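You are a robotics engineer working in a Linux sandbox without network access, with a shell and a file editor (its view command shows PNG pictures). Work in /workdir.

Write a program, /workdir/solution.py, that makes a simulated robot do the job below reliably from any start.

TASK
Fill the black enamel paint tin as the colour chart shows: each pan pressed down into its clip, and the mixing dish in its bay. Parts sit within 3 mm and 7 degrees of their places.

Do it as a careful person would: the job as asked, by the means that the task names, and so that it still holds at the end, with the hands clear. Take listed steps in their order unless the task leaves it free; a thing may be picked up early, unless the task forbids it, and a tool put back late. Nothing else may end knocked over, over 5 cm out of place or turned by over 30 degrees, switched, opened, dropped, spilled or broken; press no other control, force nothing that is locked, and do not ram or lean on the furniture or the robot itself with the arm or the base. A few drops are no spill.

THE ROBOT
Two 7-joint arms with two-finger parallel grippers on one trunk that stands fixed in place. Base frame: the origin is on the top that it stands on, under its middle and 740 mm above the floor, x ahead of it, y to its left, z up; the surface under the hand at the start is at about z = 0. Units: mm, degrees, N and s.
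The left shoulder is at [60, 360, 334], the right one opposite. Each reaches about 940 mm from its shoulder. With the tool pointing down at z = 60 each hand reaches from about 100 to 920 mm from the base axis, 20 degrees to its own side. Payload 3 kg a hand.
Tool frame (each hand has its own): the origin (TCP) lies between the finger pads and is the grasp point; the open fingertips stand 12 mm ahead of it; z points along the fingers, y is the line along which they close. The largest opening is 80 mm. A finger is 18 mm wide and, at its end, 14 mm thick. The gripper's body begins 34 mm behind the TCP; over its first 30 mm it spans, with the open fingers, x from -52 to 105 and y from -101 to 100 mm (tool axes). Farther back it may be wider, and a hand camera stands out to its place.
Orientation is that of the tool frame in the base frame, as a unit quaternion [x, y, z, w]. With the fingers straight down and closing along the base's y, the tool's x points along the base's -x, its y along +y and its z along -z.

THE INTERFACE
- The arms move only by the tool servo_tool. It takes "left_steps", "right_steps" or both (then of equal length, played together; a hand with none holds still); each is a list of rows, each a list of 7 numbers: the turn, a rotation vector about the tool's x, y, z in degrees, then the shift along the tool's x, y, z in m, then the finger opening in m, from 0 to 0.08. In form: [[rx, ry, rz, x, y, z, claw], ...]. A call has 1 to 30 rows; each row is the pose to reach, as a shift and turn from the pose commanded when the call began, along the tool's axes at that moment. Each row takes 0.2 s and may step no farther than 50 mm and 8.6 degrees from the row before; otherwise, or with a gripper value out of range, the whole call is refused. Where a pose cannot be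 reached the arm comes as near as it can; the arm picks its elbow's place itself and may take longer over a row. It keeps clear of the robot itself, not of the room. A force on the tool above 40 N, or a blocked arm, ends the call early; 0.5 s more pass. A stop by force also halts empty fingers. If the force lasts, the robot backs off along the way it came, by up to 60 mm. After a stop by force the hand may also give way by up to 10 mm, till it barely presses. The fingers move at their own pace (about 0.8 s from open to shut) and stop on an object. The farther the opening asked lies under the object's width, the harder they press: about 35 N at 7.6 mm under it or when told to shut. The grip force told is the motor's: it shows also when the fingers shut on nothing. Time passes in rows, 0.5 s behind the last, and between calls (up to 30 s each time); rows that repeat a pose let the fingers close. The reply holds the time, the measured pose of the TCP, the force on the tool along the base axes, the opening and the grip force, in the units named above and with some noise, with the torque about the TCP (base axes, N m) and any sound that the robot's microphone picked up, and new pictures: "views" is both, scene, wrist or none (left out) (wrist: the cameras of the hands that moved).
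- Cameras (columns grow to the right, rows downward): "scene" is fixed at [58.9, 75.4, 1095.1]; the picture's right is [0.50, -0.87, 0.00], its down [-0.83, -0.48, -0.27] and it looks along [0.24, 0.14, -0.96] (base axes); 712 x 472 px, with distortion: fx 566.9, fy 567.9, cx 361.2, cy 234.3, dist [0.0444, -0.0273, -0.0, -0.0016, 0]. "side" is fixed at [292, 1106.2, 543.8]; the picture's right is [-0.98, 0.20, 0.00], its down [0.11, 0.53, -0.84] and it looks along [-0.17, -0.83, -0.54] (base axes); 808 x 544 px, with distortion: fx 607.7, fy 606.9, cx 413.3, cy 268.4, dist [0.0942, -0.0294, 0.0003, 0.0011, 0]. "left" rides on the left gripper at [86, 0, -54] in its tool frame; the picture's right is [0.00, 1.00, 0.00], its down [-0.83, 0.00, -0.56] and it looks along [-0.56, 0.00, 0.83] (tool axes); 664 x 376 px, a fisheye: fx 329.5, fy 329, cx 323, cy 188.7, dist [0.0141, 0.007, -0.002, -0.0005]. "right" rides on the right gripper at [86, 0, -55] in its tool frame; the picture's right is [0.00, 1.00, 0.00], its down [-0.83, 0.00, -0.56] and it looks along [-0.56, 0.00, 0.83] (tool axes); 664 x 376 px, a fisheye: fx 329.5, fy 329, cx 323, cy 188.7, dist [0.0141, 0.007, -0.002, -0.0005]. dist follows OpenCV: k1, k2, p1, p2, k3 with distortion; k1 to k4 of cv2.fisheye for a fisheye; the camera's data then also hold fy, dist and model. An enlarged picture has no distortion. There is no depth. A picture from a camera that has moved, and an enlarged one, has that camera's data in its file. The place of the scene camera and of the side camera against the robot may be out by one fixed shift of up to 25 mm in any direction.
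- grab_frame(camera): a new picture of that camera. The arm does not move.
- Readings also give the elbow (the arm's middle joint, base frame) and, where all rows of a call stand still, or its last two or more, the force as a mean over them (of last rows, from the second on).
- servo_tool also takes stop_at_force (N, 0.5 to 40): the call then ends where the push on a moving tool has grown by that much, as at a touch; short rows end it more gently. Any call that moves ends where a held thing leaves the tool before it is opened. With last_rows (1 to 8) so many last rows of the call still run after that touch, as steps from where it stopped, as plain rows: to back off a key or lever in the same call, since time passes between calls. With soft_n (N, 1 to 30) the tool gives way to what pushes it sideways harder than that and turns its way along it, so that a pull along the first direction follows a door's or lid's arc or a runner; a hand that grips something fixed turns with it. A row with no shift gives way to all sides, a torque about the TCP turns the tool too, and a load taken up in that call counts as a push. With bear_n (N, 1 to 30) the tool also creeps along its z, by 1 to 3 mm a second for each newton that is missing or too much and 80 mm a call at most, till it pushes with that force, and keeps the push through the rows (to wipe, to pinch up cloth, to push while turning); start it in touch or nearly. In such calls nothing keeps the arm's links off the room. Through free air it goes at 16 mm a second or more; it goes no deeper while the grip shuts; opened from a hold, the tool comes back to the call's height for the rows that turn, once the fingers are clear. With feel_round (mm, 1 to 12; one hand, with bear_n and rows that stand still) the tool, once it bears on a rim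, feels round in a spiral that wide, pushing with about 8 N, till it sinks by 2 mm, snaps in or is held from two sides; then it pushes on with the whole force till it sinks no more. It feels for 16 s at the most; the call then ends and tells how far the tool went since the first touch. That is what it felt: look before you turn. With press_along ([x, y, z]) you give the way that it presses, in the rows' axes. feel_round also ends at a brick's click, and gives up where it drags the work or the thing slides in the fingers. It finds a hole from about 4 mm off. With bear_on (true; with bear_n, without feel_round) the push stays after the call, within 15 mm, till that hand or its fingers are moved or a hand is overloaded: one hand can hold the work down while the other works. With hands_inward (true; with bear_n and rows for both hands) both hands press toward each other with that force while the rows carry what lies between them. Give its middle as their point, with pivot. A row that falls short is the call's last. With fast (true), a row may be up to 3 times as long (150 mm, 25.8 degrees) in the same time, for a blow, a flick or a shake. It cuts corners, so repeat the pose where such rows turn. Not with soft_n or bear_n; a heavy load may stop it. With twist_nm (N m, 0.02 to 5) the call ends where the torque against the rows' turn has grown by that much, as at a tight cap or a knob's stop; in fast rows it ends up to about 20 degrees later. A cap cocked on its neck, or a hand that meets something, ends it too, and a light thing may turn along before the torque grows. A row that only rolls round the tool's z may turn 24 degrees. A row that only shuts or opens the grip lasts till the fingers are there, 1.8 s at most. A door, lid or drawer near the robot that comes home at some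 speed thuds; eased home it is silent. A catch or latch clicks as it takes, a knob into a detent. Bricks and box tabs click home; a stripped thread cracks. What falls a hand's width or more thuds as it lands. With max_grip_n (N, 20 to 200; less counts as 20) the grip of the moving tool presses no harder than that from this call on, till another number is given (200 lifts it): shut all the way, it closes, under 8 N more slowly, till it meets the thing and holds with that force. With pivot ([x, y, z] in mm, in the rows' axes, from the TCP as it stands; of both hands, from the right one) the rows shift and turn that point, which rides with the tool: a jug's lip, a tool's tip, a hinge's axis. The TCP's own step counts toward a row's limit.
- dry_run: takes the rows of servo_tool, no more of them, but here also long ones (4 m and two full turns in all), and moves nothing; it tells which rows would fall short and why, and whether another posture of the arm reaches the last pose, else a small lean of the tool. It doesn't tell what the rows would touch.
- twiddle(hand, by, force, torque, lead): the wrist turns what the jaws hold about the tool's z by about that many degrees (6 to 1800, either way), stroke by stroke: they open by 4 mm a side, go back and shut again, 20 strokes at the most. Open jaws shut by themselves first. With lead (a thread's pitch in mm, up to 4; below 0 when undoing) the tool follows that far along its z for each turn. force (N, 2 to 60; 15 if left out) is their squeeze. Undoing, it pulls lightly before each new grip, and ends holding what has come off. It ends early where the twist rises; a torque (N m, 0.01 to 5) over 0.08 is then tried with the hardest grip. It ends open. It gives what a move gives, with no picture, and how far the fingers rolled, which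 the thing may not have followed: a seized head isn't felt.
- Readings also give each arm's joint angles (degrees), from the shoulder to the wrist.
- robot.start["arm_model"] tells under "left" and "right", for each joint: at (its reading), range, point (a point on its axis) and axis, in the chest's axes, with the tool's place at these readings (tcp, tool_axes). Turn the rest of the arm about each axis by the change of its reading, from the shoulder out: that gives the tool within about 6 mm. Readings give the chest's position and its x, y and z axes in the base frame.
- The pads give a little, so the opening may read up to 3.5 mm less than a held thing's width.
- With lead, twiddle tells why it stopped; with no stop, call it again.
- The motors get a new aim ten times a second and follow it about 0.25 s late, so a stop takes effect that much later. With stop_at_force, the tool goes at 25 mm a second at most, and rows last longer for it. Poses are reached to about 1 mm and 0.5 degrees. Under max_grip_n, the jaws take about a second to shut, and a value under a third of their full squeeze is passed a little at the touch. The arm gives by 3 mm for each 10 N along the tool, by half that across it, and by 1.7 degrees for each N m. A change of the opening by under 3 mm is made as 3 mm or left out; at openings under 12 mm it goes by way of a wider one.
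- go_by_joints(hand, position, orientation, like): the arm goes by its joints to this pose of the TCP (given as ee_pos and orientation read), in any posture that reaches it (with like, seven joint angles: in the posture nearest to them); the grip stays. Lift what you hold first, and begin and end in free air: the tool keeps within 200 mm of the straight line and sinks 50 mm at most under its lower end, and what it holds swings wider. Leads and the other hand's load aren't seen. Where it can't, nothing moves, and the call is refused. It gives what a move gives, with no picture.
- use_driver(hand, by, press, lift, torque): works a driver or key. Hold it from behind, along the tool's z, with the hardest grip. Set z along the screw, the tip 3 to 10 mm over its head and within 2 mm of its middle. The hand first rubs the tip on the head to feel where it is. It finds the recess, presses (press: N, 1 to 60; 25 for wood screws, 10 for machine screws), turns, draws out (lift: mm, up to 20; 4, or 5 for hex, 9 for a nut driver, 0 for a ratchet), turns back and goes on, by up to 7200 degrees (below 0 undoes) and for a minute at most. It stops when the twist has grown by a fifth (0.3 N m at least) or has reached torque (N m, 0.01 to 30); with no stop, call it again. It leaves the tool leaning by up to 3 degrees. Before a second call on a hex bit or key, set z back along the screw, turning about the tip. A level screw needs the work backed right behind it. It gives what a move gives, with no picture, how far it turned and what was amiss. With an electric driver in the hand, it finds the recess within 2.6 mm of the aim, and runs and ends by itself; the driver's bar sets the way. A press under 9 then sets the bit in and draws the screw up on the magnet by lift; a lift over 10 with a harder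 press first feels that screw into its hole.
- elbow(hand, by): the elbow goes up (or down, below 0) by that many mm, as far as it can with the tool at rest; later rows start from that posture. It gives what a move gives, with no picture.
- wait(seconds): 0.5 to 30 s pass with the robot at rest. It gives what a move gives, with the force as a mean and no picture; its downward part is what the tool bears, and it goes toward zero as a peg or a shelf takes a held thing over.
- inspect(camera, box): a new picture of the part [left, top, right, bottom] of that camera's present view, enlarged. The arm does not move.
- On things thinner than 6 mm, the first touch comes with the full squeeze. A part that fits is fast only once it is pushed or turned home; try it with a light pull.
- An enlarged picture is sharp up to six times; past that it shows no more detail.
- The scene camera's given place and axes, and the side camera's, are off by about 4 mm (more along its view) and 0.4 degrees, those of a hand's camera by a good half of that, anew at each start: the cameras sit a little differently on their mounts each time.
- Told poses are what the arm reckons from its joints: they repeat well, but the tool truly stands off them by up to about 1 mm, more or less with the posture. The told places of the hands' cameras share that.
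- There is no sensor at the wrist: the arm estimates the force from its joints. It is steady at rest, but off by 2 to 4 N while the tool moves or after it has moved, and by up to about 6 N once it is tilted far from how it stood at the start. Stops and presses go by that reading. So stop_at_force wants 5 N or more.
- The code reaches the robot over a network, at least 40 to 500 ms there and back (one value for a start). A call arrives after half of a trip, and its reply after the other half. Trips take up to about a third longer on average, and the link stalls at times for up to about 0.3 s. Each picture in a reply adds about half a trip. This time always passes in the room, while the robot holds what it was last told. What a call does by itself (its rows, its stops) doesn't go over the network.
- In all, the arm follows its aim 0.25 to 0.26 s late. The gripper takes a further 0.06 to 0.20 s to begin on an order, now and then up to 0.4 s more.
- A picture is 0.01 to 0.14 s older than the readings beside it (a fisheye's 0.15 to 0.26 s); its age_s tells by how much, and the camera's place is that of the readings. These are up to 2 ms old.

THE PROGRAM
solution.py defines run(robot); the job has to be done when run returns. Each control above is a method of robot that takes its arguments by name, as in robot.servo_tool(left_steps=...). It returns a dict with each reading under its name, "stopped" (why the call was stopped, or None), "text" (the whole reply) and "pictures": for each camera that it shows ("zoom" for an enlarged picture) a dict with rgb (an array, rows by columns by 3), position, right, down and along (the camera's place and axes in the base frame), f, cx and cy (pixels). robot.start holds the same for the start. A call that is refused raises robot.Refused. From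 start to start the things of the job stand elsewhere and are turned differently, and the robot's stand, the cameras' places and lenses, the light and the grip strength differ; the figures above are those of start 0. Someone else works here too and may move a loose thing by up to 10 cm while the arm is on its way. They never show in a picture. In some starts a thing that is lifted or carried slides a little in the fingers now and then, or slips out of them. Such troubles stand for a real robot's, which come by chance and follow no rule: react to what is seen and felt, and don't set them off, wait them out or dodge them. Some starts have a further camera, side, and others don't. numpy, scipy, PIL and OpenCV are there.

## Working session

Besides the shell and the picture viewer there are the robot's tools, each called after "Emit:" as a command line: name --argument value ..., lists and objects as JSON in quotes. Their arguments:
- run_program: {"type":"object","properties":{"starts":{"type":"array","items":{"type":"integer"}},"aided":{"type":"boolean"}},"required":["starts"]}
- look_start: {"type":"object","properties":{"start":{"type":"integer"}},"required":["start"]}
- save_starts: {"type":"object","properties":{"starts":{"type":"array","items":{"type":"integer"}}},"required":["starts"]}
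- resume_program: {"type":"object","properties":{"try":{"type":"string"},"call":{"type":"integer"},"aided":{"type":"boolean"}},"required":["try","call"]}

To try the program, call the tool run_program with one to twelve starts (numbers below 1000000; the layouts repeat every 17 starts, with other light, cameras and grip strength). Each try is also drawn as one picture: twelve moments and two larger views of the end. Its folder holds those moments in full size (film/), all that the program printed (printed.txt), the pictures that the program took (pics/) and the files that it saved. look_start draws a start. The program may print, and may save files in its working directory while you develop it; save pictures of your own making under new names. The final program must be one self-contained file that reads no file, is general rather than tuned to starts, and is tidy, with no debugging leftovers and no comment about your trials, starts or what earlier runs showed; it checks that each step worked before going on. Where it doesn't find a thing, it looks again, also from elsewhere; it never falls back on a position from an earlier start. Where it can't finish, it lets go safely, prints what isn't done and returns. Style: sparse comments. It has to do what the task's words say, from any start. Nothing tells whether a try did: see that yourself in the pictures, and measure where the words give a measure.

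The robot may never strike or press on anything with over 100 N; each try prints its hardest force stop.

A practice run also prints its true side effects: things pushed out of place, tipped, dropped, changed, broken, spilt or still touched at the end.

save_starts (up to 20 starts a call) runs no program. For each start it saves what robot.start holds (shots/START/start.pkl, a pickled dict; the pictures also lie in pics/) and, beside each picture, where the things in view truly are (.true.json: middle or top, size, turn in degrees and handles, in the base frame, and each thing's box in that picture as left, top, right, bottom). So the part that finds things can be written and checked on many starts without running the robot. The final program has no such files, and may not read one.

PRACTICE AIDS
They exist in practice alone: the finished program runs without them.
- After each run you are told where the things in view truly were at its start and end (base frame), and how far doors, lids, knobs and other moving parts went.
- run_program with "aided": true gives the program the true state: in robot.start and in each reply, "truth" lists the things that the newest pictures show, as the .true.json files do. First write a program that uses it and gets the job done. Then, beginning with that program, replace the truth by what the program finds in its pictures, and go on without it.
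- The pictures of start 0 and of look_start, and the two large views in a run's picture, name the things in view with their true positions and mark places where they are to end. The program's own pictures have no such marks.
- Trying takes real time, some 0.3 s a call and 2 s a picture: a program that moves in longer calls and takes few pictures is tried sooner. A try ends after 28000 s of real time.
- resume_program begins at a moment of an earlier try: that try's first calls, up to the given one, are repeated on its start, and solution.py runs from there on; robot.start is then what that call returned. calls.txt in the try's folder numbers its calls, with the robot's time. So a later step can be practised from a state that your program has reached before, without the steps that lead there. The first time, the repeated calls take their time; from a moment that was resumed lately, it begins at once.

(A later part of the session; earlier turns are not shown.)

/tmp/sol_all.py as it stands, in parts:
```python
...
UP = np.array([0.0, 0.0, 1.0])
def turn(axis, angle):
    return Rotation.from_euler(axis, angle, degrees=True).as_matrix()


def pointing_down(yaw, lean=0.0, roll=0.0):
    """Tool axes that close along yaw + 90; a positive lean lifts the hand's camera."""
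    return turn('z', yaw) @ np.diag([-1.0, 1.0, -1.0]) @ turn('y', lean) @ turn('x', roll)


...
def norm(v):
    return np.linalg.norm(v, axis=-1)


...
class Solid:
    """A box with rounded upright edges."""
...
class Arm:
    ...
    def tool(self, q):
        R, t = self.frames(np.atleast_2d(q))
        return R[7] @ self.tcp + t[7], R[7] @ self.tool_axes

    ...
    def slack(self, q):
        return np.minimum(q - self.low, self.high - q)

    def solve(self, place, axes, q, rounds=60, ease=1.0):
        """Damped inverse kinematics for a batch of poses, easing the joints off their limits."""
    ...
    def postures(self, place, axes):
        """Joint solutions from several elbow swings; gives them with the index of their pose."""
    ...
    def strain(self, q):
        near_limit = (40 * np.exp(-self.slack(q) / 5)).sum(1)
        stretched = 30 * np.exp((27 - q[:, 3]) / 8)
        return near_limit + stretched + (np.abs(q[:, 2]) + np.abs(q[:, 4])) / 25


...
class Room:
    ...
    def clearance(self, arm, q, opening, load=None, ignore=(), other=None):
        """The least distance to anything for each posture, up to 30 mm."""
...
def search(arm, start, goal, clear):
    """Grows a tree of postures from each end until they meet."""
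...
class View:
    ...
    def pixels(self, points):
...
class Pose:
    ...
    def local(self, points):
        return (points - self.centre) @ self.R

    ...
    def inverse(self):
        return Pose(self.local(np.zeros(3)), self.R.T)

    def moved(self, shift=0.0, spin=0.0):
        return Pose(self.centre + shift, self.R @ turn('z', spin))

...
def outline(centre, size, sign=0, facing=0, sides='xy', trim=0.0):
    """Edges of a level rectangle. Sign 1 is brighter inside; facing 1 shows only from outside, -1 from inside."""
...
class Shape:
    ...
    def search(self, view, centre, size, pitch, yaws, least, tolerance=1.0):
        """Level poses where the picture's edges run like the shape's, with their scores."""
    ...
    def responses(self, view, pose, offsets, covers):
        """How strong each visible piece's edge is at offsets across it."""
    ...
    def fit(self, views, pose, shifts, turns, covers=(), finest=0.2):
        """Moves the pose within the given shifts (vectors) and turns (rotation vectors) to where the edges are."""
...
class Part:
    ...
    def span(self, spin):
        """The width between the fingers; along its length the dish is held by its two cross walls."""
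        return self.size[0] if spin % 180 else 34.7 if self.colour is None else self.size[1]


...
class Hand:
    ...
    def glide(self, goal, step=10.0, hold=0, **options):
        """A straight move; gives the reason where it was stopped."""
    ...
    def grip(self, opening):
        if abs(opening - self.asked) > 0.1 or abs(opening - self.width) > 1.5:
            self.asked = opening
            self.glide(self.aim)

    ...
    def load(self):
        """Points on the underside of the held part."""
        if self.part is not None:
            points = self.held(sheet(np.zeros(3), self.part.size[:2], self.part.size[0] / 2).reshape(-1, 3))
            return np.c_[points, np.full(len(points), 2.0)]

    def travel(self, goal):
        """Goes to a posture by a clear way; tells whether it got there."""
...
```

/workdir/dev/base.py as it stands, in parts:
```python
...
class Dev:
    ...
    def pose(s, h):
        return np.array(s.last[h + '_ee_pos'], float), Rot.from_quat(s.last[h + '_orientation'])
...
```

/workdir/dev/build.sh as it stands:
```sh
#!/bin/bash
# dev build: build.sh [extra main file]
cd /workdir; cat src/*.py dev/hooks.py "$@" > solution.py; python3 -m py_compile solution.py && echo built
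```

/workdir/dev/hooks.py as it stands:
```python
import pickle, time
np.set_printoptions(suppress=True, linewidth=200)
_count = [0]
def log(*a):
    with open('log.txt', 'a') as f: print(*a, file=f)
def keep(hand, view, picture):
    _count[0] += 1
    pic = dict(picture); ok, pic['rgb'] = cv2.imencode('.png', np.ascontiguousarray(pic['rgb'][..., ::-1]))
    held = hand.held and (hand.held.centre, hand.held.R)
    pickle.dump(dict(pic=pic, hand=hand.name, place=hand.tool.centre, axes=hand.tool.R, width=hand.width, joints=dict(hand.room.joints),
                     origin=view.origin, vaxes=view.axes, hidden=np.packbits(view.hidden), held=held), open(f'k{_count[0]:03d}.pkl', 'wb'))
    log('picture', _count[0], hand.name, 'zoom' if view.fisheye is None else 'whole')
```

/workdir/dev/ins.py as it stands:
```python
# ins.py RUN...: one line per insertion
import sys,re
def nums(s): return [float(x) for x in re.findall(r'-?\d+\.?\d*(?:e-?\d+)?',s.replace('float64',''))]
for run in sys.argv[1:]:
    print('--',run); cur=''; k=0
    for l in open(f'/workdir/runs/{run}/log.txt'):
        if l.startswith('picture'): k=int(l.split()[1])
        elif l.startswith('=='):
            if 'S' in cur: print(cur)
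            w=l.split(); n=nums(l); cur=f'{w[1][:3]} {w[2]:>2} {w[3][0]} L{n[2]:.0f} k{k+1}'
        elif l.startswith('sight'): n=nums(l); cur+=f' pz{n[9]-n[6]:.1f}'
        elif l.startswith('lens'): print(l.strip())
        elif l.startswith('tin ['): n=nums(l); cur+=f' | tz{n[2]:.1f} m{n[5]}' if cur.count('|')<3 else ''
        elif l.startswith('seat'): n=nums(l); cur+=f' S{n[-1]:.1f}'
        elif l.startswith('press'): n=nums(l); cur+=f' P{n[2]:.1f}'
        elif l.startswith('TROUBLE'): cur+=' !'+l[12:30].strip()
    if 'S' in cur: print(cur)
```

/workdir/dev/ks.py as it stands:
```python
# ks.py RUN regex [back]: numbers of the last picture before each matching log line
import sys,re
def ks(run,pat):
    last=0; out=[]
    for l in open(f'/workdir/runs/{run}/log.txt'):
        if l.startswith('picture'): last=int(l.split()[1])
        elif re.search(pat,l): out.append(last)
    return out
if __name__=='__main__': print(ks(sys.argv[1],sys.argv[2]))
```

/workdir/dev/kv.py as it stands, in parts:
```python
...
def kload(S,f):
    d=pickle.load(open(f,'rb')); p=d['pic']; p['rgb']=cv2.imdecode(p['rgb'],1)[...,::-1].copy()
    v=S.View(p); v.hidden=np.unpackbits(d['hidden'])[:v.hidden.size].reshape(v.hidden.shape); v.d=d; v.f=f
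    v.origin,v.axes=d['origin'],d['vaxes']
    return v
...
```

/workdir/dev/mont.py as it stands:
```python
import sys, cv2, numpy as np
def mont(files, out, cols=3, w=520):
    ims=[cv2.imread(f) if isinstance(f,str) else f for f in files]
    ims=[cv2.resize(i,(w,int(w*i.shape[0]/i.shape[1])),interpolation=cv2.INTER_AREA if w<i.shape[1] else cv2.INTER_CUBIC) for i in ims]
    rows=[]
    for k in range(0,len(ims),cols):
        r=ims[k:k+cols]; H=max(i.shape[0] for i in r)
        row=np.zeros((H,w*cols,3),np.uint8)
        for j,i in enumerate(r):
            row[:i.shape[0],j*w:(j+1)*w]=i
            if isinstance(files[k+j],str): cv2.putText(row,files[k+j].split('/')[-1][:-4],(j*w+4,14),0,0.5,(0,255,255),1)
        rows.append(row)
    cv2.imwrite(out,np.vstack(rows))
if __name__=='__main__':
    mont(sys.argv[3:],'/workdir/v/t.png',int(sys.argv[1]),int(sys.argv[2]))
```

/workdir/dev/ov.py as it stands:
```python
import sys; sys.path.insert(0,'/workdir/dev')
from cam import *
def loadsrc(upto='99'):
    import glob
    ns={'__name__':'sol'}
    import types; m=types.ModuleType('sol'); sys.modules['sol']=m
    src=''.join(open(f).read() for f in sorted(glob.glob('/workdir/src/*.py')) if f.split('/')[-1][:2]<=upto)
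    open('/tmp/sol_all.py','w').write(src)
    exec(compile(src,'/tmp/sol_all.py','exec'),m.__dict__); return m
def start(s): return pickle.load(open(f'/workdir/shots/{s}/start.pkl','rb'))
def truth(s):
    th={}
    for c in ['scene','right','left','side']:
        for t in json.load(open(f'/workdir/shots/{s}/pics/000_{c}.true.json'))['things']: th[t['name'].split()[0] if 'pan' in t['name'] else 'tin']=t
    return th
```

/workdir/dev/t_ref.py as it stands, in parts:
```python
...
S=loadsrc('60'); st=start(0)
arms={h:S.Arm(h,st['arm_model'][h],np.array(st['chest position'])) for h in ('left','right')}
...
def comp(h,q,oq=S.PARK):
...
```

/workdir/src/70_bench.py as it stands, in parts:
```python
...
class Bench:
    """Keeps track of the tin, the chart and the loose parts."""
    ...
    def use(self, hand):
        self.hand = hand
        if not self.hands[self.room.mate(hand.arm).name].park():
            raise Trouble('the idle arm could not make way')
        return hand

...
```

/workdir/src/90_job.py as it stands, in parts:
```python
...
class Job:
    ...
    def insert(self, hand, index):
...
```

```bash
cd /workdir
cat > dev/dry_main.py <<'E'
def run(robot):
    B = Bench(robot); out = []
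    for hand in B.hands.values():
        hand.glide(Pose(np.array([min(hand.aim.centre[0], 440), hand.aim.centre[1], 370]), hand.aim.R), 40)
    B.room.solids['unseen'] = [Solid((500, 0, 80), (1200, 3000, 160)), Solid((750, 0, 145), (500, 3000, 290))]
    name = 'right' if robot.start['left_ee_pos'][0] > 0 and SIDE[0] else 'left'
    for name in ('right', 'left'):
        hand = B.use(B.hands[name]); hand.grip(34)
        s = 1 if name == 'left' else -1
        targets = [((60, -360 * s), b * s) for b in (0, 30, 60, 90)] + [((0, 0), b * s) for b in (0, 45, 80)] + [((60, 360 * s), b * s) for b in (0, -60, 60)]
        for (cx, cy), bearing in targets:
            out_dir = turn('z', bearing)[:, 0]; c = np.array([cx, cy, 19.])
            if name == 'left' and cy == 0: continue
            for rel, lean in ((180, 0), (90, 0), (0, 0), (135, 0), (0, 30), (180, -20), (90, 30), (180, 40)):
                R = pointing_down(bearing + rel, lean)
                far = c + out_dir * (330 if cy != 360 * s else 360)
                q, _ = hand.arm.postures([far * [1, 1, 0] + 215 * UP], [R])
                q = [x for x in q[np.argsort(hand.arm.strain(q))] if hand.arm.slack(x).min() > 10 and B.room.clearance(hand.arm, x[None], 34)[0] > 12] if len(q) else []
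                if not q or not hand.travel(q[0]): continue
                rows = []
                for p in [far] + [far - out_dir * d for d in np.linspace(30, 260, 29)]:
                    ch = hand.aim.inverse() @ Pose(p, R)
                    rows.append(np.r_[Rotation.from_matrix(ch.R).as_rotvec(degrees=True), ch.centre / 1000, 0.034].tolist())
                r = robot.dry_run(**{name + '_steps': rows})
                out.append(dict(hand=name, c=c, bearing=bearing, rel=rel, lean=lean, far=far, dir=out_dir, R=R, q=hand.joints, reply={k: v for k, v in r.items() if k != 'pictures'}))
                pickle.dump(out, open('dry.pkl', 'wb'))
SIDE = [1]
E
bash dev/build.sh dev/dry_main.py
```

```text
built
```

Emit:
run_program --starts '[0]'

```text
start 0: the program ran to its end; ended at 343 s after 180 calls; force stops 0; side effects: none; picture: runs/012_start0/film.png
truly, at the start (base frame, mm): black enamel paint tin middle [301.0, 264.0, 11.0], turned -97.0 degrees; lemon watercolour pan middle [371.0, 437.0, 6.0], turned -129.0 degrees; orange watercolour pan middle [387.0, 541.0, 6.0], turned 117.0 degrees; scarlet watercolour pan middle [348.0, 63.0, 12.0], turned -91.0 degrees; rose watercolour pan middle [382.0, 592.0, 6.0], turned -86.0 degrees; violet watercolour pan middle [226.0, -80.0, 12.0], turned -26.0 degrees; cobalt watercolour pan middle [174.0, -173.0, 6.0], turned -64.0 degrees; sky watercolour pan middle [448.0, 95.0, 6.0], turned -129.0 degrees; teal watercolour pan middle [108.0, 605.0, 6.0], turned -154.0 degrees; lime watercolour pan middle [236.0, 562.0, 12.0], turned -33.0 degrees; forest watercolour pan middle [537.0, -60.0, 6.0], turned -81.0 degrees; ochre watercolour pan middle [258.0, 679.0, 6.0], turned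 36.0 degrees; sienna watercolour pan middle [422.0, 441.0, 6.0], turned -78.0 degrees; maroon watercolour pan middle [83.0, -21.0, 6.0], turned -144.0 degrees; grey watercolour pan middle [229.0, 507.0, 12.0], turned -160.0 degrees; black watercolour pan middle [270.0, -196.0, 6.0], turned -174.0 degrees
truly, at the end (base frame, mm): black enamel paint tin middle [301.0, 264.0, 11.0], turned -97.0 degrees; lemon watercolour pan middle [371.0, 437.0, 6.0], turned -129.0 degrees; orange watercolour pan middle [387.0, 541.0, 6.0], turned 117.0 degrees; scarlet watercolour pan middle [348.0, 63.0, 12.0], turned -91.0 degrees; rose watercolour pan middle [382.0, 592.0, 6.0], turned -86.0 degrees; violet watercolour pan middle [226.0, -80.0, 12.0], turned -26.0 degrees; cobalt watercolour pan middle [174.0, -173.0, 6.0], turned -64.0 degrees; sky watercolour pan middle [448.0, 95.0, 6.0], turned -129.0 degrees; teal watercolour pan middle [108.0, 605.0, 6.0], turned -154.0 degrees; lime watercolour pan middle [236.0, 562.0, 12.0], turned -33.0 degrees; forest watercolour pan middle [537.0, -60.0, 6.0], turned -81.0 degrees; ochre watercolour pan middle [258.0, 679.0, 6.0], turned 36.0 degrees; sienna watercolour pan middle [422.0, 441.0, 6.0], turned -78.0 degrees; maroon watercolour pan middle [83.0, -21.0, 6.0], turned -144.0 degrees; grey watercolour pan middle [229.0, 507.0, 12.0], turned -160.0 degrees; black watercolour pan middle [270.0, -196.0, 6.0], turned -174.0 degrees
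```

```bash
cd /workdir; python3 - <<'E'
import pickle
D=pickle.load(open('runs/012_start0/dry.pkl','rb')); print(len(D), D[0]['reply'].keys())
for d in (D[0],D[len(D)//2],D[-1]): print(d['hand'],d['c'],d['bearing'],d['rel'],d['lean'],d['reply']['text'][:700],'\n')
E
```

```text
71 dict_keys(['stopped', 'text', 'right hand would fall short'])
right [ 60. 360.  19.] 0 0 0 right hand would fall short: row 14, 15, 16, 17, 18, 19, 20, 21, 22, 23, 24, 25, 26, 27, 28, 29, 30 (row 14: the arm would meet the robot's body; short by 10.0 mm and 0.0 degrees; no clear posture reaches the last pose from here) 

right [  60. -360.   19.] 60 90 30 right hand would fall short: row 18, 19, 20, 21, 22, 23, 24, 25, 26, 27, 28, 29, 30 (row 18: the arm would meet the robot's body; short by 5.0 mm and 0.0 degrees; no clear posture reaches the last pose from here) 

left [ 60. 360.  19.] 60 90 30 left hand would fall short: row 20, 21, 22, 23, 24, 25, 26, 27, 28, 29, 30 (row 20: the arm would meet the robot's body; short by 10.0 mm and 0.0 degrees; no clear posture reaches the last pose from here) 
```

```bash
cd /workdir; cat > /tmp/b.py <<'E'
import sys,re; sys.path.insert(0,'dev')
from t_ref import *
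D=pickle.load(open('runs/012_start0/dry.pkl','rb'))
ds=np.r_[0,np.linspace(30,260,29)]
for d in D:
    m=re.search(r'\(row (\d+): (.*?); short by ([\d.]+) mm and ([\d.]+)',d['reply']['text'])
    if not m: print(d['hand'][0],d['c'][:2],d['bearing'],d['rel'],d['lean'],'ok'); continue
    dist=ds[int(m[1])-1]-float(m[3]); a=arms[d['hand']]; q=d['q'][None]
    for p in list(np.linspace(a.tool(q)[0][0],d['far'],4))+list(np.linspace(d['far'],d['far']-d['dir']*dist,6)): q,ok=a.solve(p[None],d['R'][None],q,20,.5)
    c=comp(d['hand'],q[0]); r=S.norm((p-d['c'])[:2])
    print(d['hand'][0],int(d['c'][1]),d['bearing'],d['rel'],d['lean'],'r',round(r),m[2].split()[-1][:5],int(c[2]),*[f'{g}{n}:{w[1:]}'.replace('  ',' ').replace('[ ','[') for g,n,w in c[1][:1]],sep=' ',end=' | ' if D.index(d)%2==0 else '\n') if False else print(f"{d['hand'][0]}{int(d['c'][1])} b{d['bearing']} {d['rel']}/{d['lean']} r{round(r)} {m[2].split()[-1][:5]} s{int(c[2])} "+' '.join(f'{g}{n}:{w[1:]}' for g,n,w in c[1][:1]).replace('  ',' ').replace('[ ','['))
E
python3 /tmp/b.py | paste - - | expand -t 62 | cut -c1-130
```

```text
r360 b0 0/0 r211 body s38 23mateL1:5                          r360 b0 135/0 r177 body s40 -1mateL1:5
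r360 b0 180/40 r274 body s34 11mateL1:6                       r360 b-30 180/0 r156 body s53 30mateL2:5
r360 b-30 90/0 r208 body s55 38Lf2:7[ 0  88 -108]             r360 b-30 0/0 r214 body s18 36Lf2:7[92  0 -69]
r360 b-30 135/0 r169 body s54 35Lf2:7[0 72 -92]               r360 b-30 0/30 r164 body s51 33Lf2:7[92  0 -69]
r360 b-30 180/-20 r138 body s53 17mateL2:5                    r360 b-30 90/30 r203 body s38 29mateL2:5
r360 b-30 180/40 r270 body s49 7mateL1:6                      r360 b-60 180/0 r157 body s58 18mateL2:6
r360 b-60 90/0 r208 body s49 38Lf2:7[ 0  88 -108]             r360 b-60 0/0 r214 body s19 -56pole:4
r360 b-60 135/0 r166 body s56 25mateL2:6                      r360 b-60 0/30 r164 body s38 25mateL2:5
r360 b-60 180/-20 r139 body s43 29mateL2:5                    r360 b-60 90/30 r204 body s57 36Lf1:7[-10 93 -43]
r360 b-60 180/40 r271 body s58 8mateL1:6                      r360 b-90 90/30 r371 body s22 -24pole:7[92  0 -69]
r0 b0 180/0 r86 body s14 -16pplate:7[-45 -8 -80]              r0 b0 90/0 r136 body s15 -25pplate:7[0 80 -68]
r0 b0 0/0 r143 body s16 -24pplate:7[92  0 -69]                r0 b0 135/0 r86 body s14 -25pplate:7[0 31 -92]
r0 b0 0/30 r76 body s23 -12pole:7[92  0 -69]                  r [0. 0.] 0 180 -20 ok
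r0 b0 90/30 r144 body s35 -12pplate:7[0 80 -68]               r0 b0 180/40 r198 body s26 -13pole:6
r-360 b0 0/0 r211 body s2 53Rf2:7[92  0 -69]                  r-360 b60 180/0 r157 body s2 53selfL2:6
r-360 b60 90/0 r209 body s2 -1selfL1:5                        r-360 b60 0/0 r214 body s2 -2selfL1:5
r-360 b60 135/0 r187 shoul s2 63pole:5                        r-360 b60 0/30 r166 shoul s2 50Rf2:7[92  0 -69]
r-360 b60 180/-20 r188 shoul s2 64pplate:7[ 0 -88 -108]       r-360 b60 90/30 r204 body s3 23selfL1:5
l-360 b0 0/0 r210 body s38 20mateL1:5                         l-360 b0 135/0 r176 body s40 -4mateL1:5
l-360 b0 180/40 r267 body s34 4mateL1:6                       l-360 b30 180/0 r156 body s53 30mateL2:5
l-360 b30 90/0 r204 body s44 33Rf2:7[ 0  88 -108]             l-360 b30 0/0 r213 body s18 35Rf2:7[92  0 -69]
l-360 b30 135/0 r176 body s54 41Rf2:7[0 72 -92]               l-360 b30 0/30 r164 body s51 33Rf2:7[92  0 -69]
l-360 b30 180/-20 r138 body s53 16mateL2:5                    l-360 b30 90/30 r203 body s21 35Rf1:7[-10 93 -43]
l-360 b30 180/40 r269 body s49 6mateL1:6                      l-360 b60 180/0 r156 body s58 17mateL2:6
l-360 b60 90/0 r205 body s50 34Rf2:7[ 0  88 -108]             l-360 b60 0/0 r214 body s19 -57pole:4
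l-360 b60 135/0 r178 body s54 34mateL2:6                      l-360 b60 0/30 r164 body s39 25mateL2:5
l-360 b60 180/-20 r138 body s44 28mateL2:5                    l-360 b60 90/30 r204 body s50 32Rf4:7[-10 93 -43]
l-360 b60 180/40 r270 body s58 7mateL1:6                      l-360 b90 90/0 r437 body s12 -25pplate:7[0 51 -92]
l360 b0 0/0 r212 shoul s2 53Lf2:7[92  0 -69]                  l360 b-60 180/0 r157 body s2 52selfL2:6
l360 b-60 90/0 r212 shoul s2 54Lf4:7[10 93 -43]               l360 b-60 0/0 r214 body s2 -2selfL1:5
l360 b-60 135/0 r178 body s4 39Lf3:7[-10 93 -43]              l360 b-60 0/30 r166 shoul s2 50Lf2:7[92  0 -69]
l360 b-60 180/-20 r188 shoul s2 61pplate:7[ 0  88 -108]       l360 b-60 90/30 r205 body s3 36Lf1:7[-10 93 -43]
l360 b60 180/0 r146 body s2 68selfL2:6                        l360 b60 90/0 r194 body s2 48selfL1:5
l360 b60 0/0 r212 shoul s2 53Lf2:7[92  0 -69]                 l360 b60 135/0 r174 body s4 36selfL1:6
l360 b60 0/30 r165 shoul s2 50Lf2:7[92  0 -69]                l360 b60 180/-20 r188 shoul s2 76selfL2:5
l360 b60 90/30 r192 body s2 27Lf1:7[-10 93 -43]               
```

```bash
cd /workdir; cat > dev/dry_main.py <<'E'
import re
def run(robot):
    B = Bench(robot)
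    for hand in B.hands.values():
        hand.glide(Pose(np.array([min(hand.aim.centre[0], 440), hand.aim.centre[1], 370]), hand.aim.R), 40)
    B.room.solids['unseen'] = [Solid((500, 0, 80), (1200, 3000, 160)), Solid((750, 0, 145), (500, 3000, 290))]
    for name, bearing, cases in (('left', 60, [(0, l, 25) for l in (30, 40, 50, 55, 60, 70, 85)] + [(r, l, 25) for l in (50, 60) for r in (10, 20, 30, 45)] + [(0, 60, 12), (0, 60, 60), (20, 30, 20), (45, 30, 20)]),
                                 ('right', -30, [(180, 0, z) for z in (19, 80, 140)] + [(0, 30, z) for z in (19, 80, 140, 200)] + [(r, 0, 19) for r in (165, 150, 120, 105)] + [(180, -10, 19), (150, -20, 19)])):
        hand = B.use(B.hands[name]); hand.grip(34); c = np.array([60, 360, 0.]); out = turn('z', bearing)[:, 0]; line = []
        for rel, lean, z in cases:
            R = pointing_down(bearing + rel + 0., lean); far = c + out * 270 + z * UP
            q, _ = hand.arm.postures([far * [1, 1, 0] + 235 * UP], [R])
            q = [x for x in q[np.argsort(hand.arm.strain(q))] if hand.arm.slack(x).min() > 6 and B.room.clearance(hand.arm, x[None], 34)[0] > 5] if len(q) else []
            if not any(hand.travel(x) for x in q[:3]): line.append(f'{rel}/{lean}/{z}:-'); continue
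            res = []
            for claw in (0.034, 0.0):
                rs = np.r_[270, np.linspace(230, 62, 29)]
                for _ in range(2):
                    rows = []
                    for r in rs:
                        ch = hand.aim.inverse() @ Pose(c + out * r + z * UP, R)
                        rows.append(np.r_[Rotation.from_matrix(ch.R).as_rotvec(degrees=True), ch.centre / 1000, claw].tolist())
                    m = re.search(r'\(row (\d+): (.*?); short', robot.dry_run(**{name + '_steps': rows})['text'])
                    if not m: res.append('ok'); break
                    r = rs[int(m[1]) - 1]; rs = np.r_[270, np.linspace(r + 12, r - 2, 29)]
                else: res.append(f'{r:.0f}' + ('' if 'body' in m[2] else '?'))
            line.append(f'{rel}/{lean}/{z}:' + ','.join(dict.fromkeys(res)))
        print(name, ' '.join(line))
E
bash dev/build.sh dev/dry_main.py
```

```text
built
```

Emit:
run_program --starts '[0]'

```text
start 0: the program ran to its end; ended at 85 s after 168 calls; force stops 0; side effects: none; picture: runs/013_start0/film.png
truly, at the start (base frame, mm): black enamel paint tin middle [301.0, 264.0, 11.0], turned -97.0 degrees; lemon watercolour pan middle [371.0, 437.0, 6.0], turned -129.0 degrees; orange watercolour pan middle [387.0, 541.0, 6.0], turned 117.0 degrees; scarlet watercolour pan middle [348.0, 63.0, 12.0], turned -91.0 degrees; rose watercolour pan middle [382.0, 592.0, 6.0], turned -86.0 degrees; violet watercolour pan middle [226.0, -80.0, 12.0], turned -26.0 degrees; cobalt watercolour pan middle [174.0, -173.0, 6.0], turned -64.0 degrees; sky watercolour pan middle [448.0, 95.0, 6.0], turned -129.0 degrees; teal watercolour pan middle [108.0, 605.0, 6.0], turned -154.0 degrees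; lime watercolour pan middle [236.0, 562.0, 12.0], turned -33.0 degrees; forest watercolour pan middle [537.0, -60.0, 6.0], turned -81.0 degrees; ochre watercolour pan middle [258.0, 679.0, 6.0], turned 36.0 degrees; sienna watercolour pan middle [422.0, 441.0, 6.0], turned -78.0 degrees; maroon watercolour pan middle [83.0, -21.0, 6.0], turned -144.0 degrees; grey watercolour pan middle [229.0, 507.0, 12.0], turned -160.0 degrees; black watercolour pan middle [270.0, -196.0, 6.0], turned -174.0 degrees
truly, at the end (base frame, mm): black enamel paint tin middle [301.0, 264.0, 11.0], turned -97.0 degrees; lemon watercolour pan middle [371.0, 437.0, 6.0], turned -129.0 degrees; orange watercolour pan middle [387.0, 541.0, 6.0], turned 117.0 degrees; scarlet watercolour pan middle [348.0, 63.0, 12.0], turned -91.0 degrees; rose watercolour pan middle [382.0, 592.0, 6.0], turned -86.0 degrees; violet watercolour pan middle [226.0, -80.0, 12.0], turned -26.0 degrees; cobalt watercolour pan middle [174.0, -173.0, 6.0], turned -64.0 degrees; sky watercolour pan middle [448.0, 95.0, 6.0], turned -129.0 degrees; teal watercolour pan middle [108.0, 605.0, 6.0], turned -154.0 degrees; lime watercolour pan middle [236.0, 562.0, 12.0], turned -33.0 degrees; forest watercolour pan middle [537.0, -60.0, 6.0], turned -81.0 degrees; ochre watercolour pan middle [258.0, 679.0, 6.0], turned 36.0 degrees; sienna watercolour pan middle [422.0, 441.0, 6.0], turned -78.0 degrees; maroon watercolour pan middle [83.0, -21.0, 6.0], turned -144.0 degrees; grey watercolour pan middle [229.0, 507.0, 12.0], turned -160.0 degrees; black watercolour pan middle [270.0, -196.0, 6.0], turned -174.0 degrees
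left 0/30/25:150 0/40/25:132 0/50/25:114 0/55/25:105 0/60/25:96 0/70/25:96 0/85/25:102 10/50/25:114 20/50/25:116 30/50/25:117 45/50/25:116 10/60/25:96 20/60/25:98 30/60/25:104 45/60/25:112 0/60/12:96 0/60/60:105 20/30/20:151 45/30/20:138
right 180/0/19:153 180/0/80:153 180/0/140:122? 0/30/19:161 0/30/80:124? 0/30/140:114 0/30/200:134? 165/0/19:156 150/0/19:153 120/0/19:189 105/0/19:200 180/-10/19:144 150/-20/19:138
```

```bash
cd /workdir
cat > /tmp/h.py <<'E'
import sys,re; sys.path.insert(0,'dev')
from kv import *
from ks import ks
np.set_printoptions(suppress=True,linewidth=200,precision=2)
S=loadsrc('40'); UP=S.UP
def held_shape(top=(18.8,29.7),inner=(17.0,27.9),bot=(18.4,29.4)):
    return S.Shape(S.outline([0,0,12],top,trim=2)+S.outline([0,0,12],inner,-1,trim=2)+S.outline([0,0,0],bot,0,1,trim=2),7)
def draw(v,sh,pose,im,col):
    for m,s in zip(pose(sh.middle),sh.span@pose.R.T):
        a,b=v.pixels(np.array([m-s/2,m+s/2])); cv2.line(im,tuple((a*16).astype(int).tolist()),tuple((b*16).astype(int).tolist()),col,1,cv2.LINE_AA,4)
if __name__=='__main__':
  ims=[]; H=held_shape()
  for s in (7,6,9):
    run=f'011_start{s}'; out=[]
    for k in sorted(set(ks(run,'^seat')))[:13]:
        v=kload(S,f'runs/{run}/k{k:03d}.pkl'); T=S.Pose(v.d['place'],v.d['axes']); p0=T@S.Pose(*v.d['held'])
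        p,m=H.fit([v],p0,[p0.R[:,0]*4,UP*4],[T.R[:,1]*10],finest=.1)
        d=p0.inverse()@p; sg=np.sign(p0.R[:,0]@T.R[:,0]); top=(p0.local(p(12*UP))-12*UP)
        lean=np.degrees(np.arcsin(T.R[2,0])); pitch=S.Rotation.from_matrix(p.R@p0.R.T).as_rotvec(degrees=True)@T.R[:,1]
        out.append(f"{v.d['hand'][0]}{lean:.0f}:({top[0]*sg:.1f},{top[2]:.1f},{pitch:.1f})m{m.mean():.2f}")
        if len(out) in (1,4,12):
            im=v.rgb[...,::-1].copy(); draw(v,H,p,im,(0,255,0)); c=v.pixels(p(6*UP)).astype(int); y=np.clip(c[1]-170,0,324); ims.append(im[y:y+340,100:564])
    print(s,' '.join(out))
  mont(ims[:8],'v/t.png',4,464)
E
python3 /tmp/h.py
```

```text
7 l-0:(-3.4,-1.6,-0.5)m0.72 l0:(-1.6,-2.1,-1.2)m0.62 l0:(1.4,1.4,-3.7)m0.75 l10:(-1.0,-2.3,-1.1)m0.56 l10:(-1.8,-1.9,-2.4)m0.69 l-0:(-1.8,-1.7,-1.3)m0.58 l-0:(-0.9,-1.8,-0.7)m0.64 l-0:(3.3,2.0,-4.5)m0.71 r0:(-2.1,-1.3,-1.2)m0.62 r0:(1.0,0.2,-2.4)m0.68 r-20:(-0.0,-0.0,0.0)mnan r10:(3.7,4.1,3.4)m0.64
6 l10:(-3.0,-2.2,-2.2)m0.59 l10:(-2.1,-1.1,-2.2)m0.66 l10:(-1.1,-1.7,-2.1)m0.64 l10:(-2.8,-2.1,-2.7)m0.64 l10:(-0.9,-1.9,-2.4)m0.68 r30:(2.0,2.2,2.2)m0.75 r-20:(-0.9,-0.3,-0.5)m0.54 r30:(-0.5,-0.0,-1.3)m0.78 l20:(-0.1,-1.9,-2.5)m0.67 l40:(0.2,0.5,-0.1)m0.73 l50:(0.4,4.5,9.6)m0.74 l50:(0.4,-1.4,-5.1)m0.60 l50:(0.4,-1.4,-5.2)m0.58
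9 l10:(-1.8,-2.0,-2.2)m0.65 l10:(-1.6,-1.7,-1.2)m0.64 l10:(-1.3,-1.1,-2.2)m0.64 l10:(3.2,-0.3,0.4)m0.66 l10:(-2.5,-3.4,-2.6)m0.53 l10:(-2.4,-3.6,-0.4)m0.53 l10:(-1.4,-2.0,-2.1)m0.59 l-0:(-2.7,-2.2,-1.4)m0.54 r-0:(-2.6,-1.4,-1.7)m0.54 r10:(-1.3,-1.4,-1.5)m0.56 r10:(-1.8,-2.1,-1.5)m0.60 l40:(2.5,3.6,6.7)m0.54 l50:(0.7,2.4,3.6)m0.75/tmp/h.py:20: RuntimeWarning: Mean of empty slice.
  out.append(f"{v.d['hand'][0]}{lean:.0f}:({top[0]*sg:.1f},{top[2]:.1f},{pitch:.1f})m{m.mean():.2f}")
numpy/_core/_methods.py:144: RuntimeWarning: invalid value encountered in scalar divide
  ret = ret.dtype.type(ret / rcount)
```

View /workdir/v/t.png

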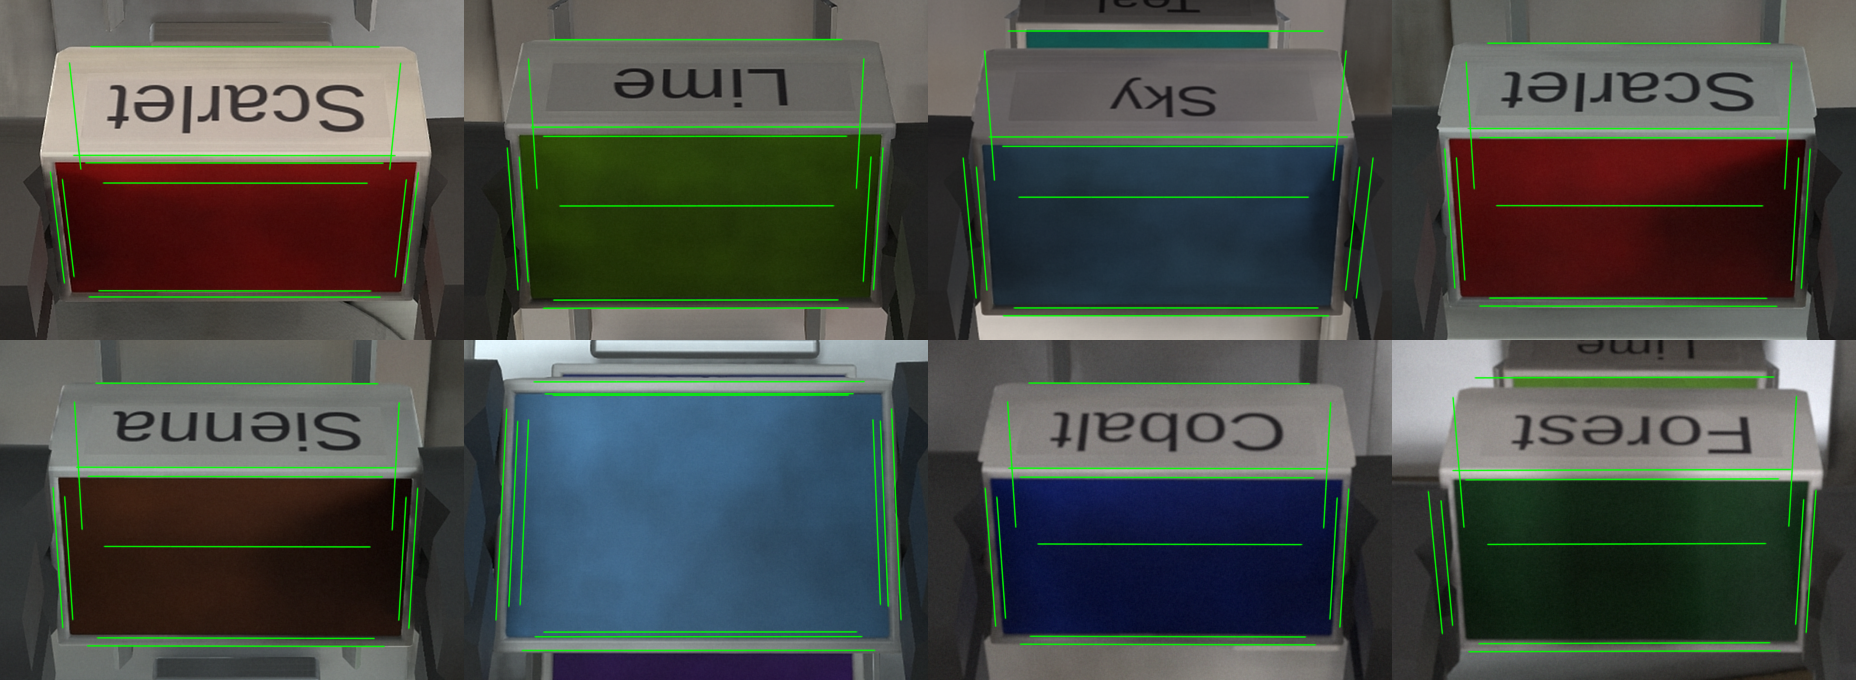

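```bash
cd /workdir; cat > /tmp/h2.py <<'E'
exec(open('/tmp/h.py').read().split("if __name__")[0])
V=[]
for s in (7,6,9):
    run=f'011_start{s}'
    for k in sorted(set(ks(run,'^seat')))[:13]:
        v=kload(S,f'runs/{run}/k{k:03d}.pkl'); v.hidden[:]=0; v.s=s; V.append(v)
def fit(H,v,pitch=True):
    T=S.Pose(v.d['place'],v.d['axes']); p0=T@S.Pose(*v.d['held']); sight=p0.centre-v.origin; sight/=S.norm(sight); side=np.cross(sight,T.R[:,1])
    p,m=H.fit([v],p0,[side*3,sight*4,T.R[:,1]*1.2],[T.R[:,1]*8],finest=.1)
    sg=np.sign(p0.R[:,0]@T.R[:,0]); top=(p0.local(p(12*UP))-12*UP); lean=np.degrees(np.arcsin(T.R[2,0])); pit=S.Rotation.from_matrix(p.R@p0.R.T).as_rotvec(degrees=True)@T.R[:,1]
    return p,np.array([lean,top[0]*sg,top[1]*sg,top[2],pit,m.mean()])
# profile of each edge after fitting inner rim only
H=S.Shape(S.outline([0,0,12],(17.0,27.9),-1,trim=1.5),7)
E=S.Shape(S.outline([0,0,12],(18.8,29.7),trim=3)+S.outline([0,0,0],(18.4,29.4),0,1,trim=3,sides='x'),30)
R=[];O=[]
for v in V:
    p,r=fit(H,v); R.append(r)
    sg=np.sign(p.R[:,0]@v.d['axes'][:,0]); p=p.moved(spin=0 if sg>0 else 180)
    off=np.linspace(-2,2,81); st,mid,nor,seen=E.responses(v,p,off,()); o=np.full(6,np.nan)
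    st=st*(off>-.5)+st*(off<=-.5)*(np.flatnonzero(seen)>=4)[:,None]; o[seen]=off[st.argmax(1)]; O.append(o)
R=np.array(R); O=np.array(O)
for s in (7,6,9):
    w=np.array([v.s==s for v in V]); print(s,' '.join(f'{r[0]:.0f}:({r[1]:.1f},{r[2]:.1f},{r[3]:.1f},{r[4]:.1f})' for r in R[w]))
for l in (0,10,30):
    w=np.abs(R[:,0]-l)<2; print(l,'far,near,end,end,-,bottom',np.nanmedian(O[w],0),O[w][:,5])
E
python3 /tmp/h2.py 2>/dev/null
```

```text
7 -0:(-0.3,-0.2,0.7,0.4) 0:(-0.0,0.2,-0.7,-2.8) 0:(-0.9,-0.2,-0.3,-5.9) 10:(0.7,-0.4,-0.1,-3.0) 10:(-0.8,-0.4,-0.4,-4.1) -0:(-0.3,-0.0,-0.3,-3.0) -0:(0.8,-0.0,-0.1,-2.7) -0:(-1.1,-0.2,-1.3,-8.1) 0:(-0.8,0.0,-0.1,-2.7) 0:(0.7,0.5,-0.0,-2.8) -20:(1.3,-0.1,-0.1,0.1) 10:(-0.8,0.3,-0.2,-3.2)
6 10:(-0.7,0.0,0.2,0.6) 10:(-0.4,-0.8,0.6,0.6) 10:(0.3,-0.2,0.1,-3.6) 10:(-1.0,-0.0,-0.2,0.3) 10:(0.7,0.1,-0.3,0.0) 30:(0.8,-0.0,-0.4,-0.2) -20:(0.1,-0.4,0.1,-0.6) 30:(-0.3,-0.2,0.4,0.3) 20:(0.9,-0.3,-0.4,-0.7) 40:(0.1,-0.4,0.2,-0.5) 50:(0.1,-0.1,0.6,-0.6) 50:(0.6,0.0,0.6,-0.6) 50:(0.6,-0.2,0.8,-0.8)
9 10:(-0.1,0.0,-0.3,0.4) 10:(0.4,0.3,0.2,0.7) 10:(0.4,-0.2,0.5,0.1) 10:(1.3,-0.6,-2.4,0.1) 10:(0.1,-0.7,-0.9,0.7) 10:(0.4,0.4,-0.7,0.4) 10:(-0.0,-0.2,-0.6,-0.8) -0:(-0.5,0.2,-0.5,-0.6) -0:(-0.5,-0.3,0.2,-0.8) 10:(-0.0,-0.4,0.2,-3.5) 10:(-0.4,-0.4,-0.5,-0.6) 40:(1.4,-0.4,-0.7,-1.6) 50:(0.4,-0.2,0.1,0.0)
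0 far,near,end,end,-,bottom [ 0.23 -0.25  0.03 -0.45   nan -0.05] [-0.75  0.    0.65 -0.05 -0.05  1.1  -0.05 -0.05 -0.4  -0.5 ]
10 far,near,end,end,-,bottom [ 0.3  0.1 -0.4 -0.3  nan -0.6] [ 0.05  0.25  1.85 -0.8  -0.7   0.05 -0.7  -0.6  -0.65 -1.   -0.65  0.45 -0.8  -0.75 -0.4   0.2  -0.35]
30 far,near,end,end,-,bottom [ 0.18  0.1  -0.22 -0.1    nan  1.28] [0.75 1.8 ]
```

```bash
cd /workdir; cat > /tmp/h3.py <<'E'
exec(open('/tmp/h2.py').read().split("# profile")[0])
for name,H in (('in+out',S.Shape(S.outline([0,0,12],(17.0,27.9),-1,trim=1.5)+S.outline([0,0,12],(19,30),trim=3,sides='x'),7)),
          ('+bottom',S.Shape(S.outline([0,0,12],(17.0,27.9),-1,trim=1.5)+S.outline([0,0,12],(19,30),trim=3,sides='x')+S.outline([0,0,0.4],(18.4,30),0,1,trim=3,sides='x'),7))):
  R=np.array([fit(H,v)[1] for v in V]); print(name,np.median(R,0),np.median(np.abs(R-np.median(R,0)),0))
  for s in (7,6,9):
    w=np.array([v.s==s for v in V]); print(s,' '.join(f'({r[1]:.1f},{r[3]:.1f},{r[4]:.0f})' for r in R[w]))
E
python3 /tmp/h3.py 2>/dev/null
```

```text
in+out [ 9.98  0.15 -0.16 -0.09 -0.22  0.67] [9.98 0.45 0.18 0.56 0.6  0.05]
7 (0.1,1.0,1) (-0.6,-1.4,-0) (-0.3,-0.1,-2) (-0.1,-1.5,-1) (1.8,1.8,1) (-0.3,-0.7,-0) (-0.8,-0.7,-9) (-1.0,-1.2,-7) (-1.0,-0.5,-0) (0.6,-0.1,-2) (1.3,-0.0,2) (-0.2,-0.0,-0)
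6 (-0.7,0.2,0) (-0.4,0.7,-0) (0.5,-0.1,-0) (-0.5,0.4,-0) (0.7,-0.1,-1) (0.9,-0.2,0) (0.2,0.1,-0) (-0.6,-0.1,-1) (1.7,0.7,1) (0.3,1.0,3) (0.1,0.4,-1) (0.6,0.5,-0) (0.5,0.5,1)
9 (0.5,0.3,0) (0.1,0.1,1) (0.4,0.6,-0) (0.8,-2.9,-1) (0.1,-0.7,-0) (0.4,-0.6,1) (0.4,-0.3,-0) (-2.2,-0.5,-10) (0.2,0.6,-0) (-1.4,-1.6,-1) (-0.7,-0.9,-0) (1.3,-1.1,-1) (0.5,0.7,1)
+bottom [ 9.98 -0.08 -0.17 -0.38 -0.43  0.64] [9.98 0.61 0.18 0.51 0.58 0.05]
7 (-1.2,0.1,1) (0.1,-0.9,0) (0.5,0.4,-2) (0.1,-1.3,-1) (-0.7,-0.7,-1) (-0.5,-0.8,-0) (0.8,-0.5,0) (4.3,2.7,-4) (-0.8,-0.4,-0) (1.2,0.3,-2) (0.7,-0.1,1) (-0.7,-0.4,0)
6 (-1.4,-0.5,-1) (-1.1,-0.0,-1) (-0.1,-0.7,-1) (-1.7,-0.9,-1) (0.4,-0.4,-1) (0.8,-0.5,-0) (1.1,0.3,-0) (-0.6,-0.1,-0) (0.2,-1.5,-2) (0.3,1.1,3) (0.1,0.4,-1) (0.6,0.5,-0) (0.5,0.5,1)
9 (-0.7,-0.8,-1) (-0.4,-0.4,0) (-0.1,0.1,-1) (2.3,-1.5,2) (-0.8,-1.5,-1) (-0.4,-1.5,-1) (-0.4,-1.0,-1) (-0.8,-0.7,-1) (-0.4,0.2,-0) (-0.1,-0.2,-0) (-0.7,-0.9,-0) (1.6,0.4,4) (0.5,0.7,1)
```

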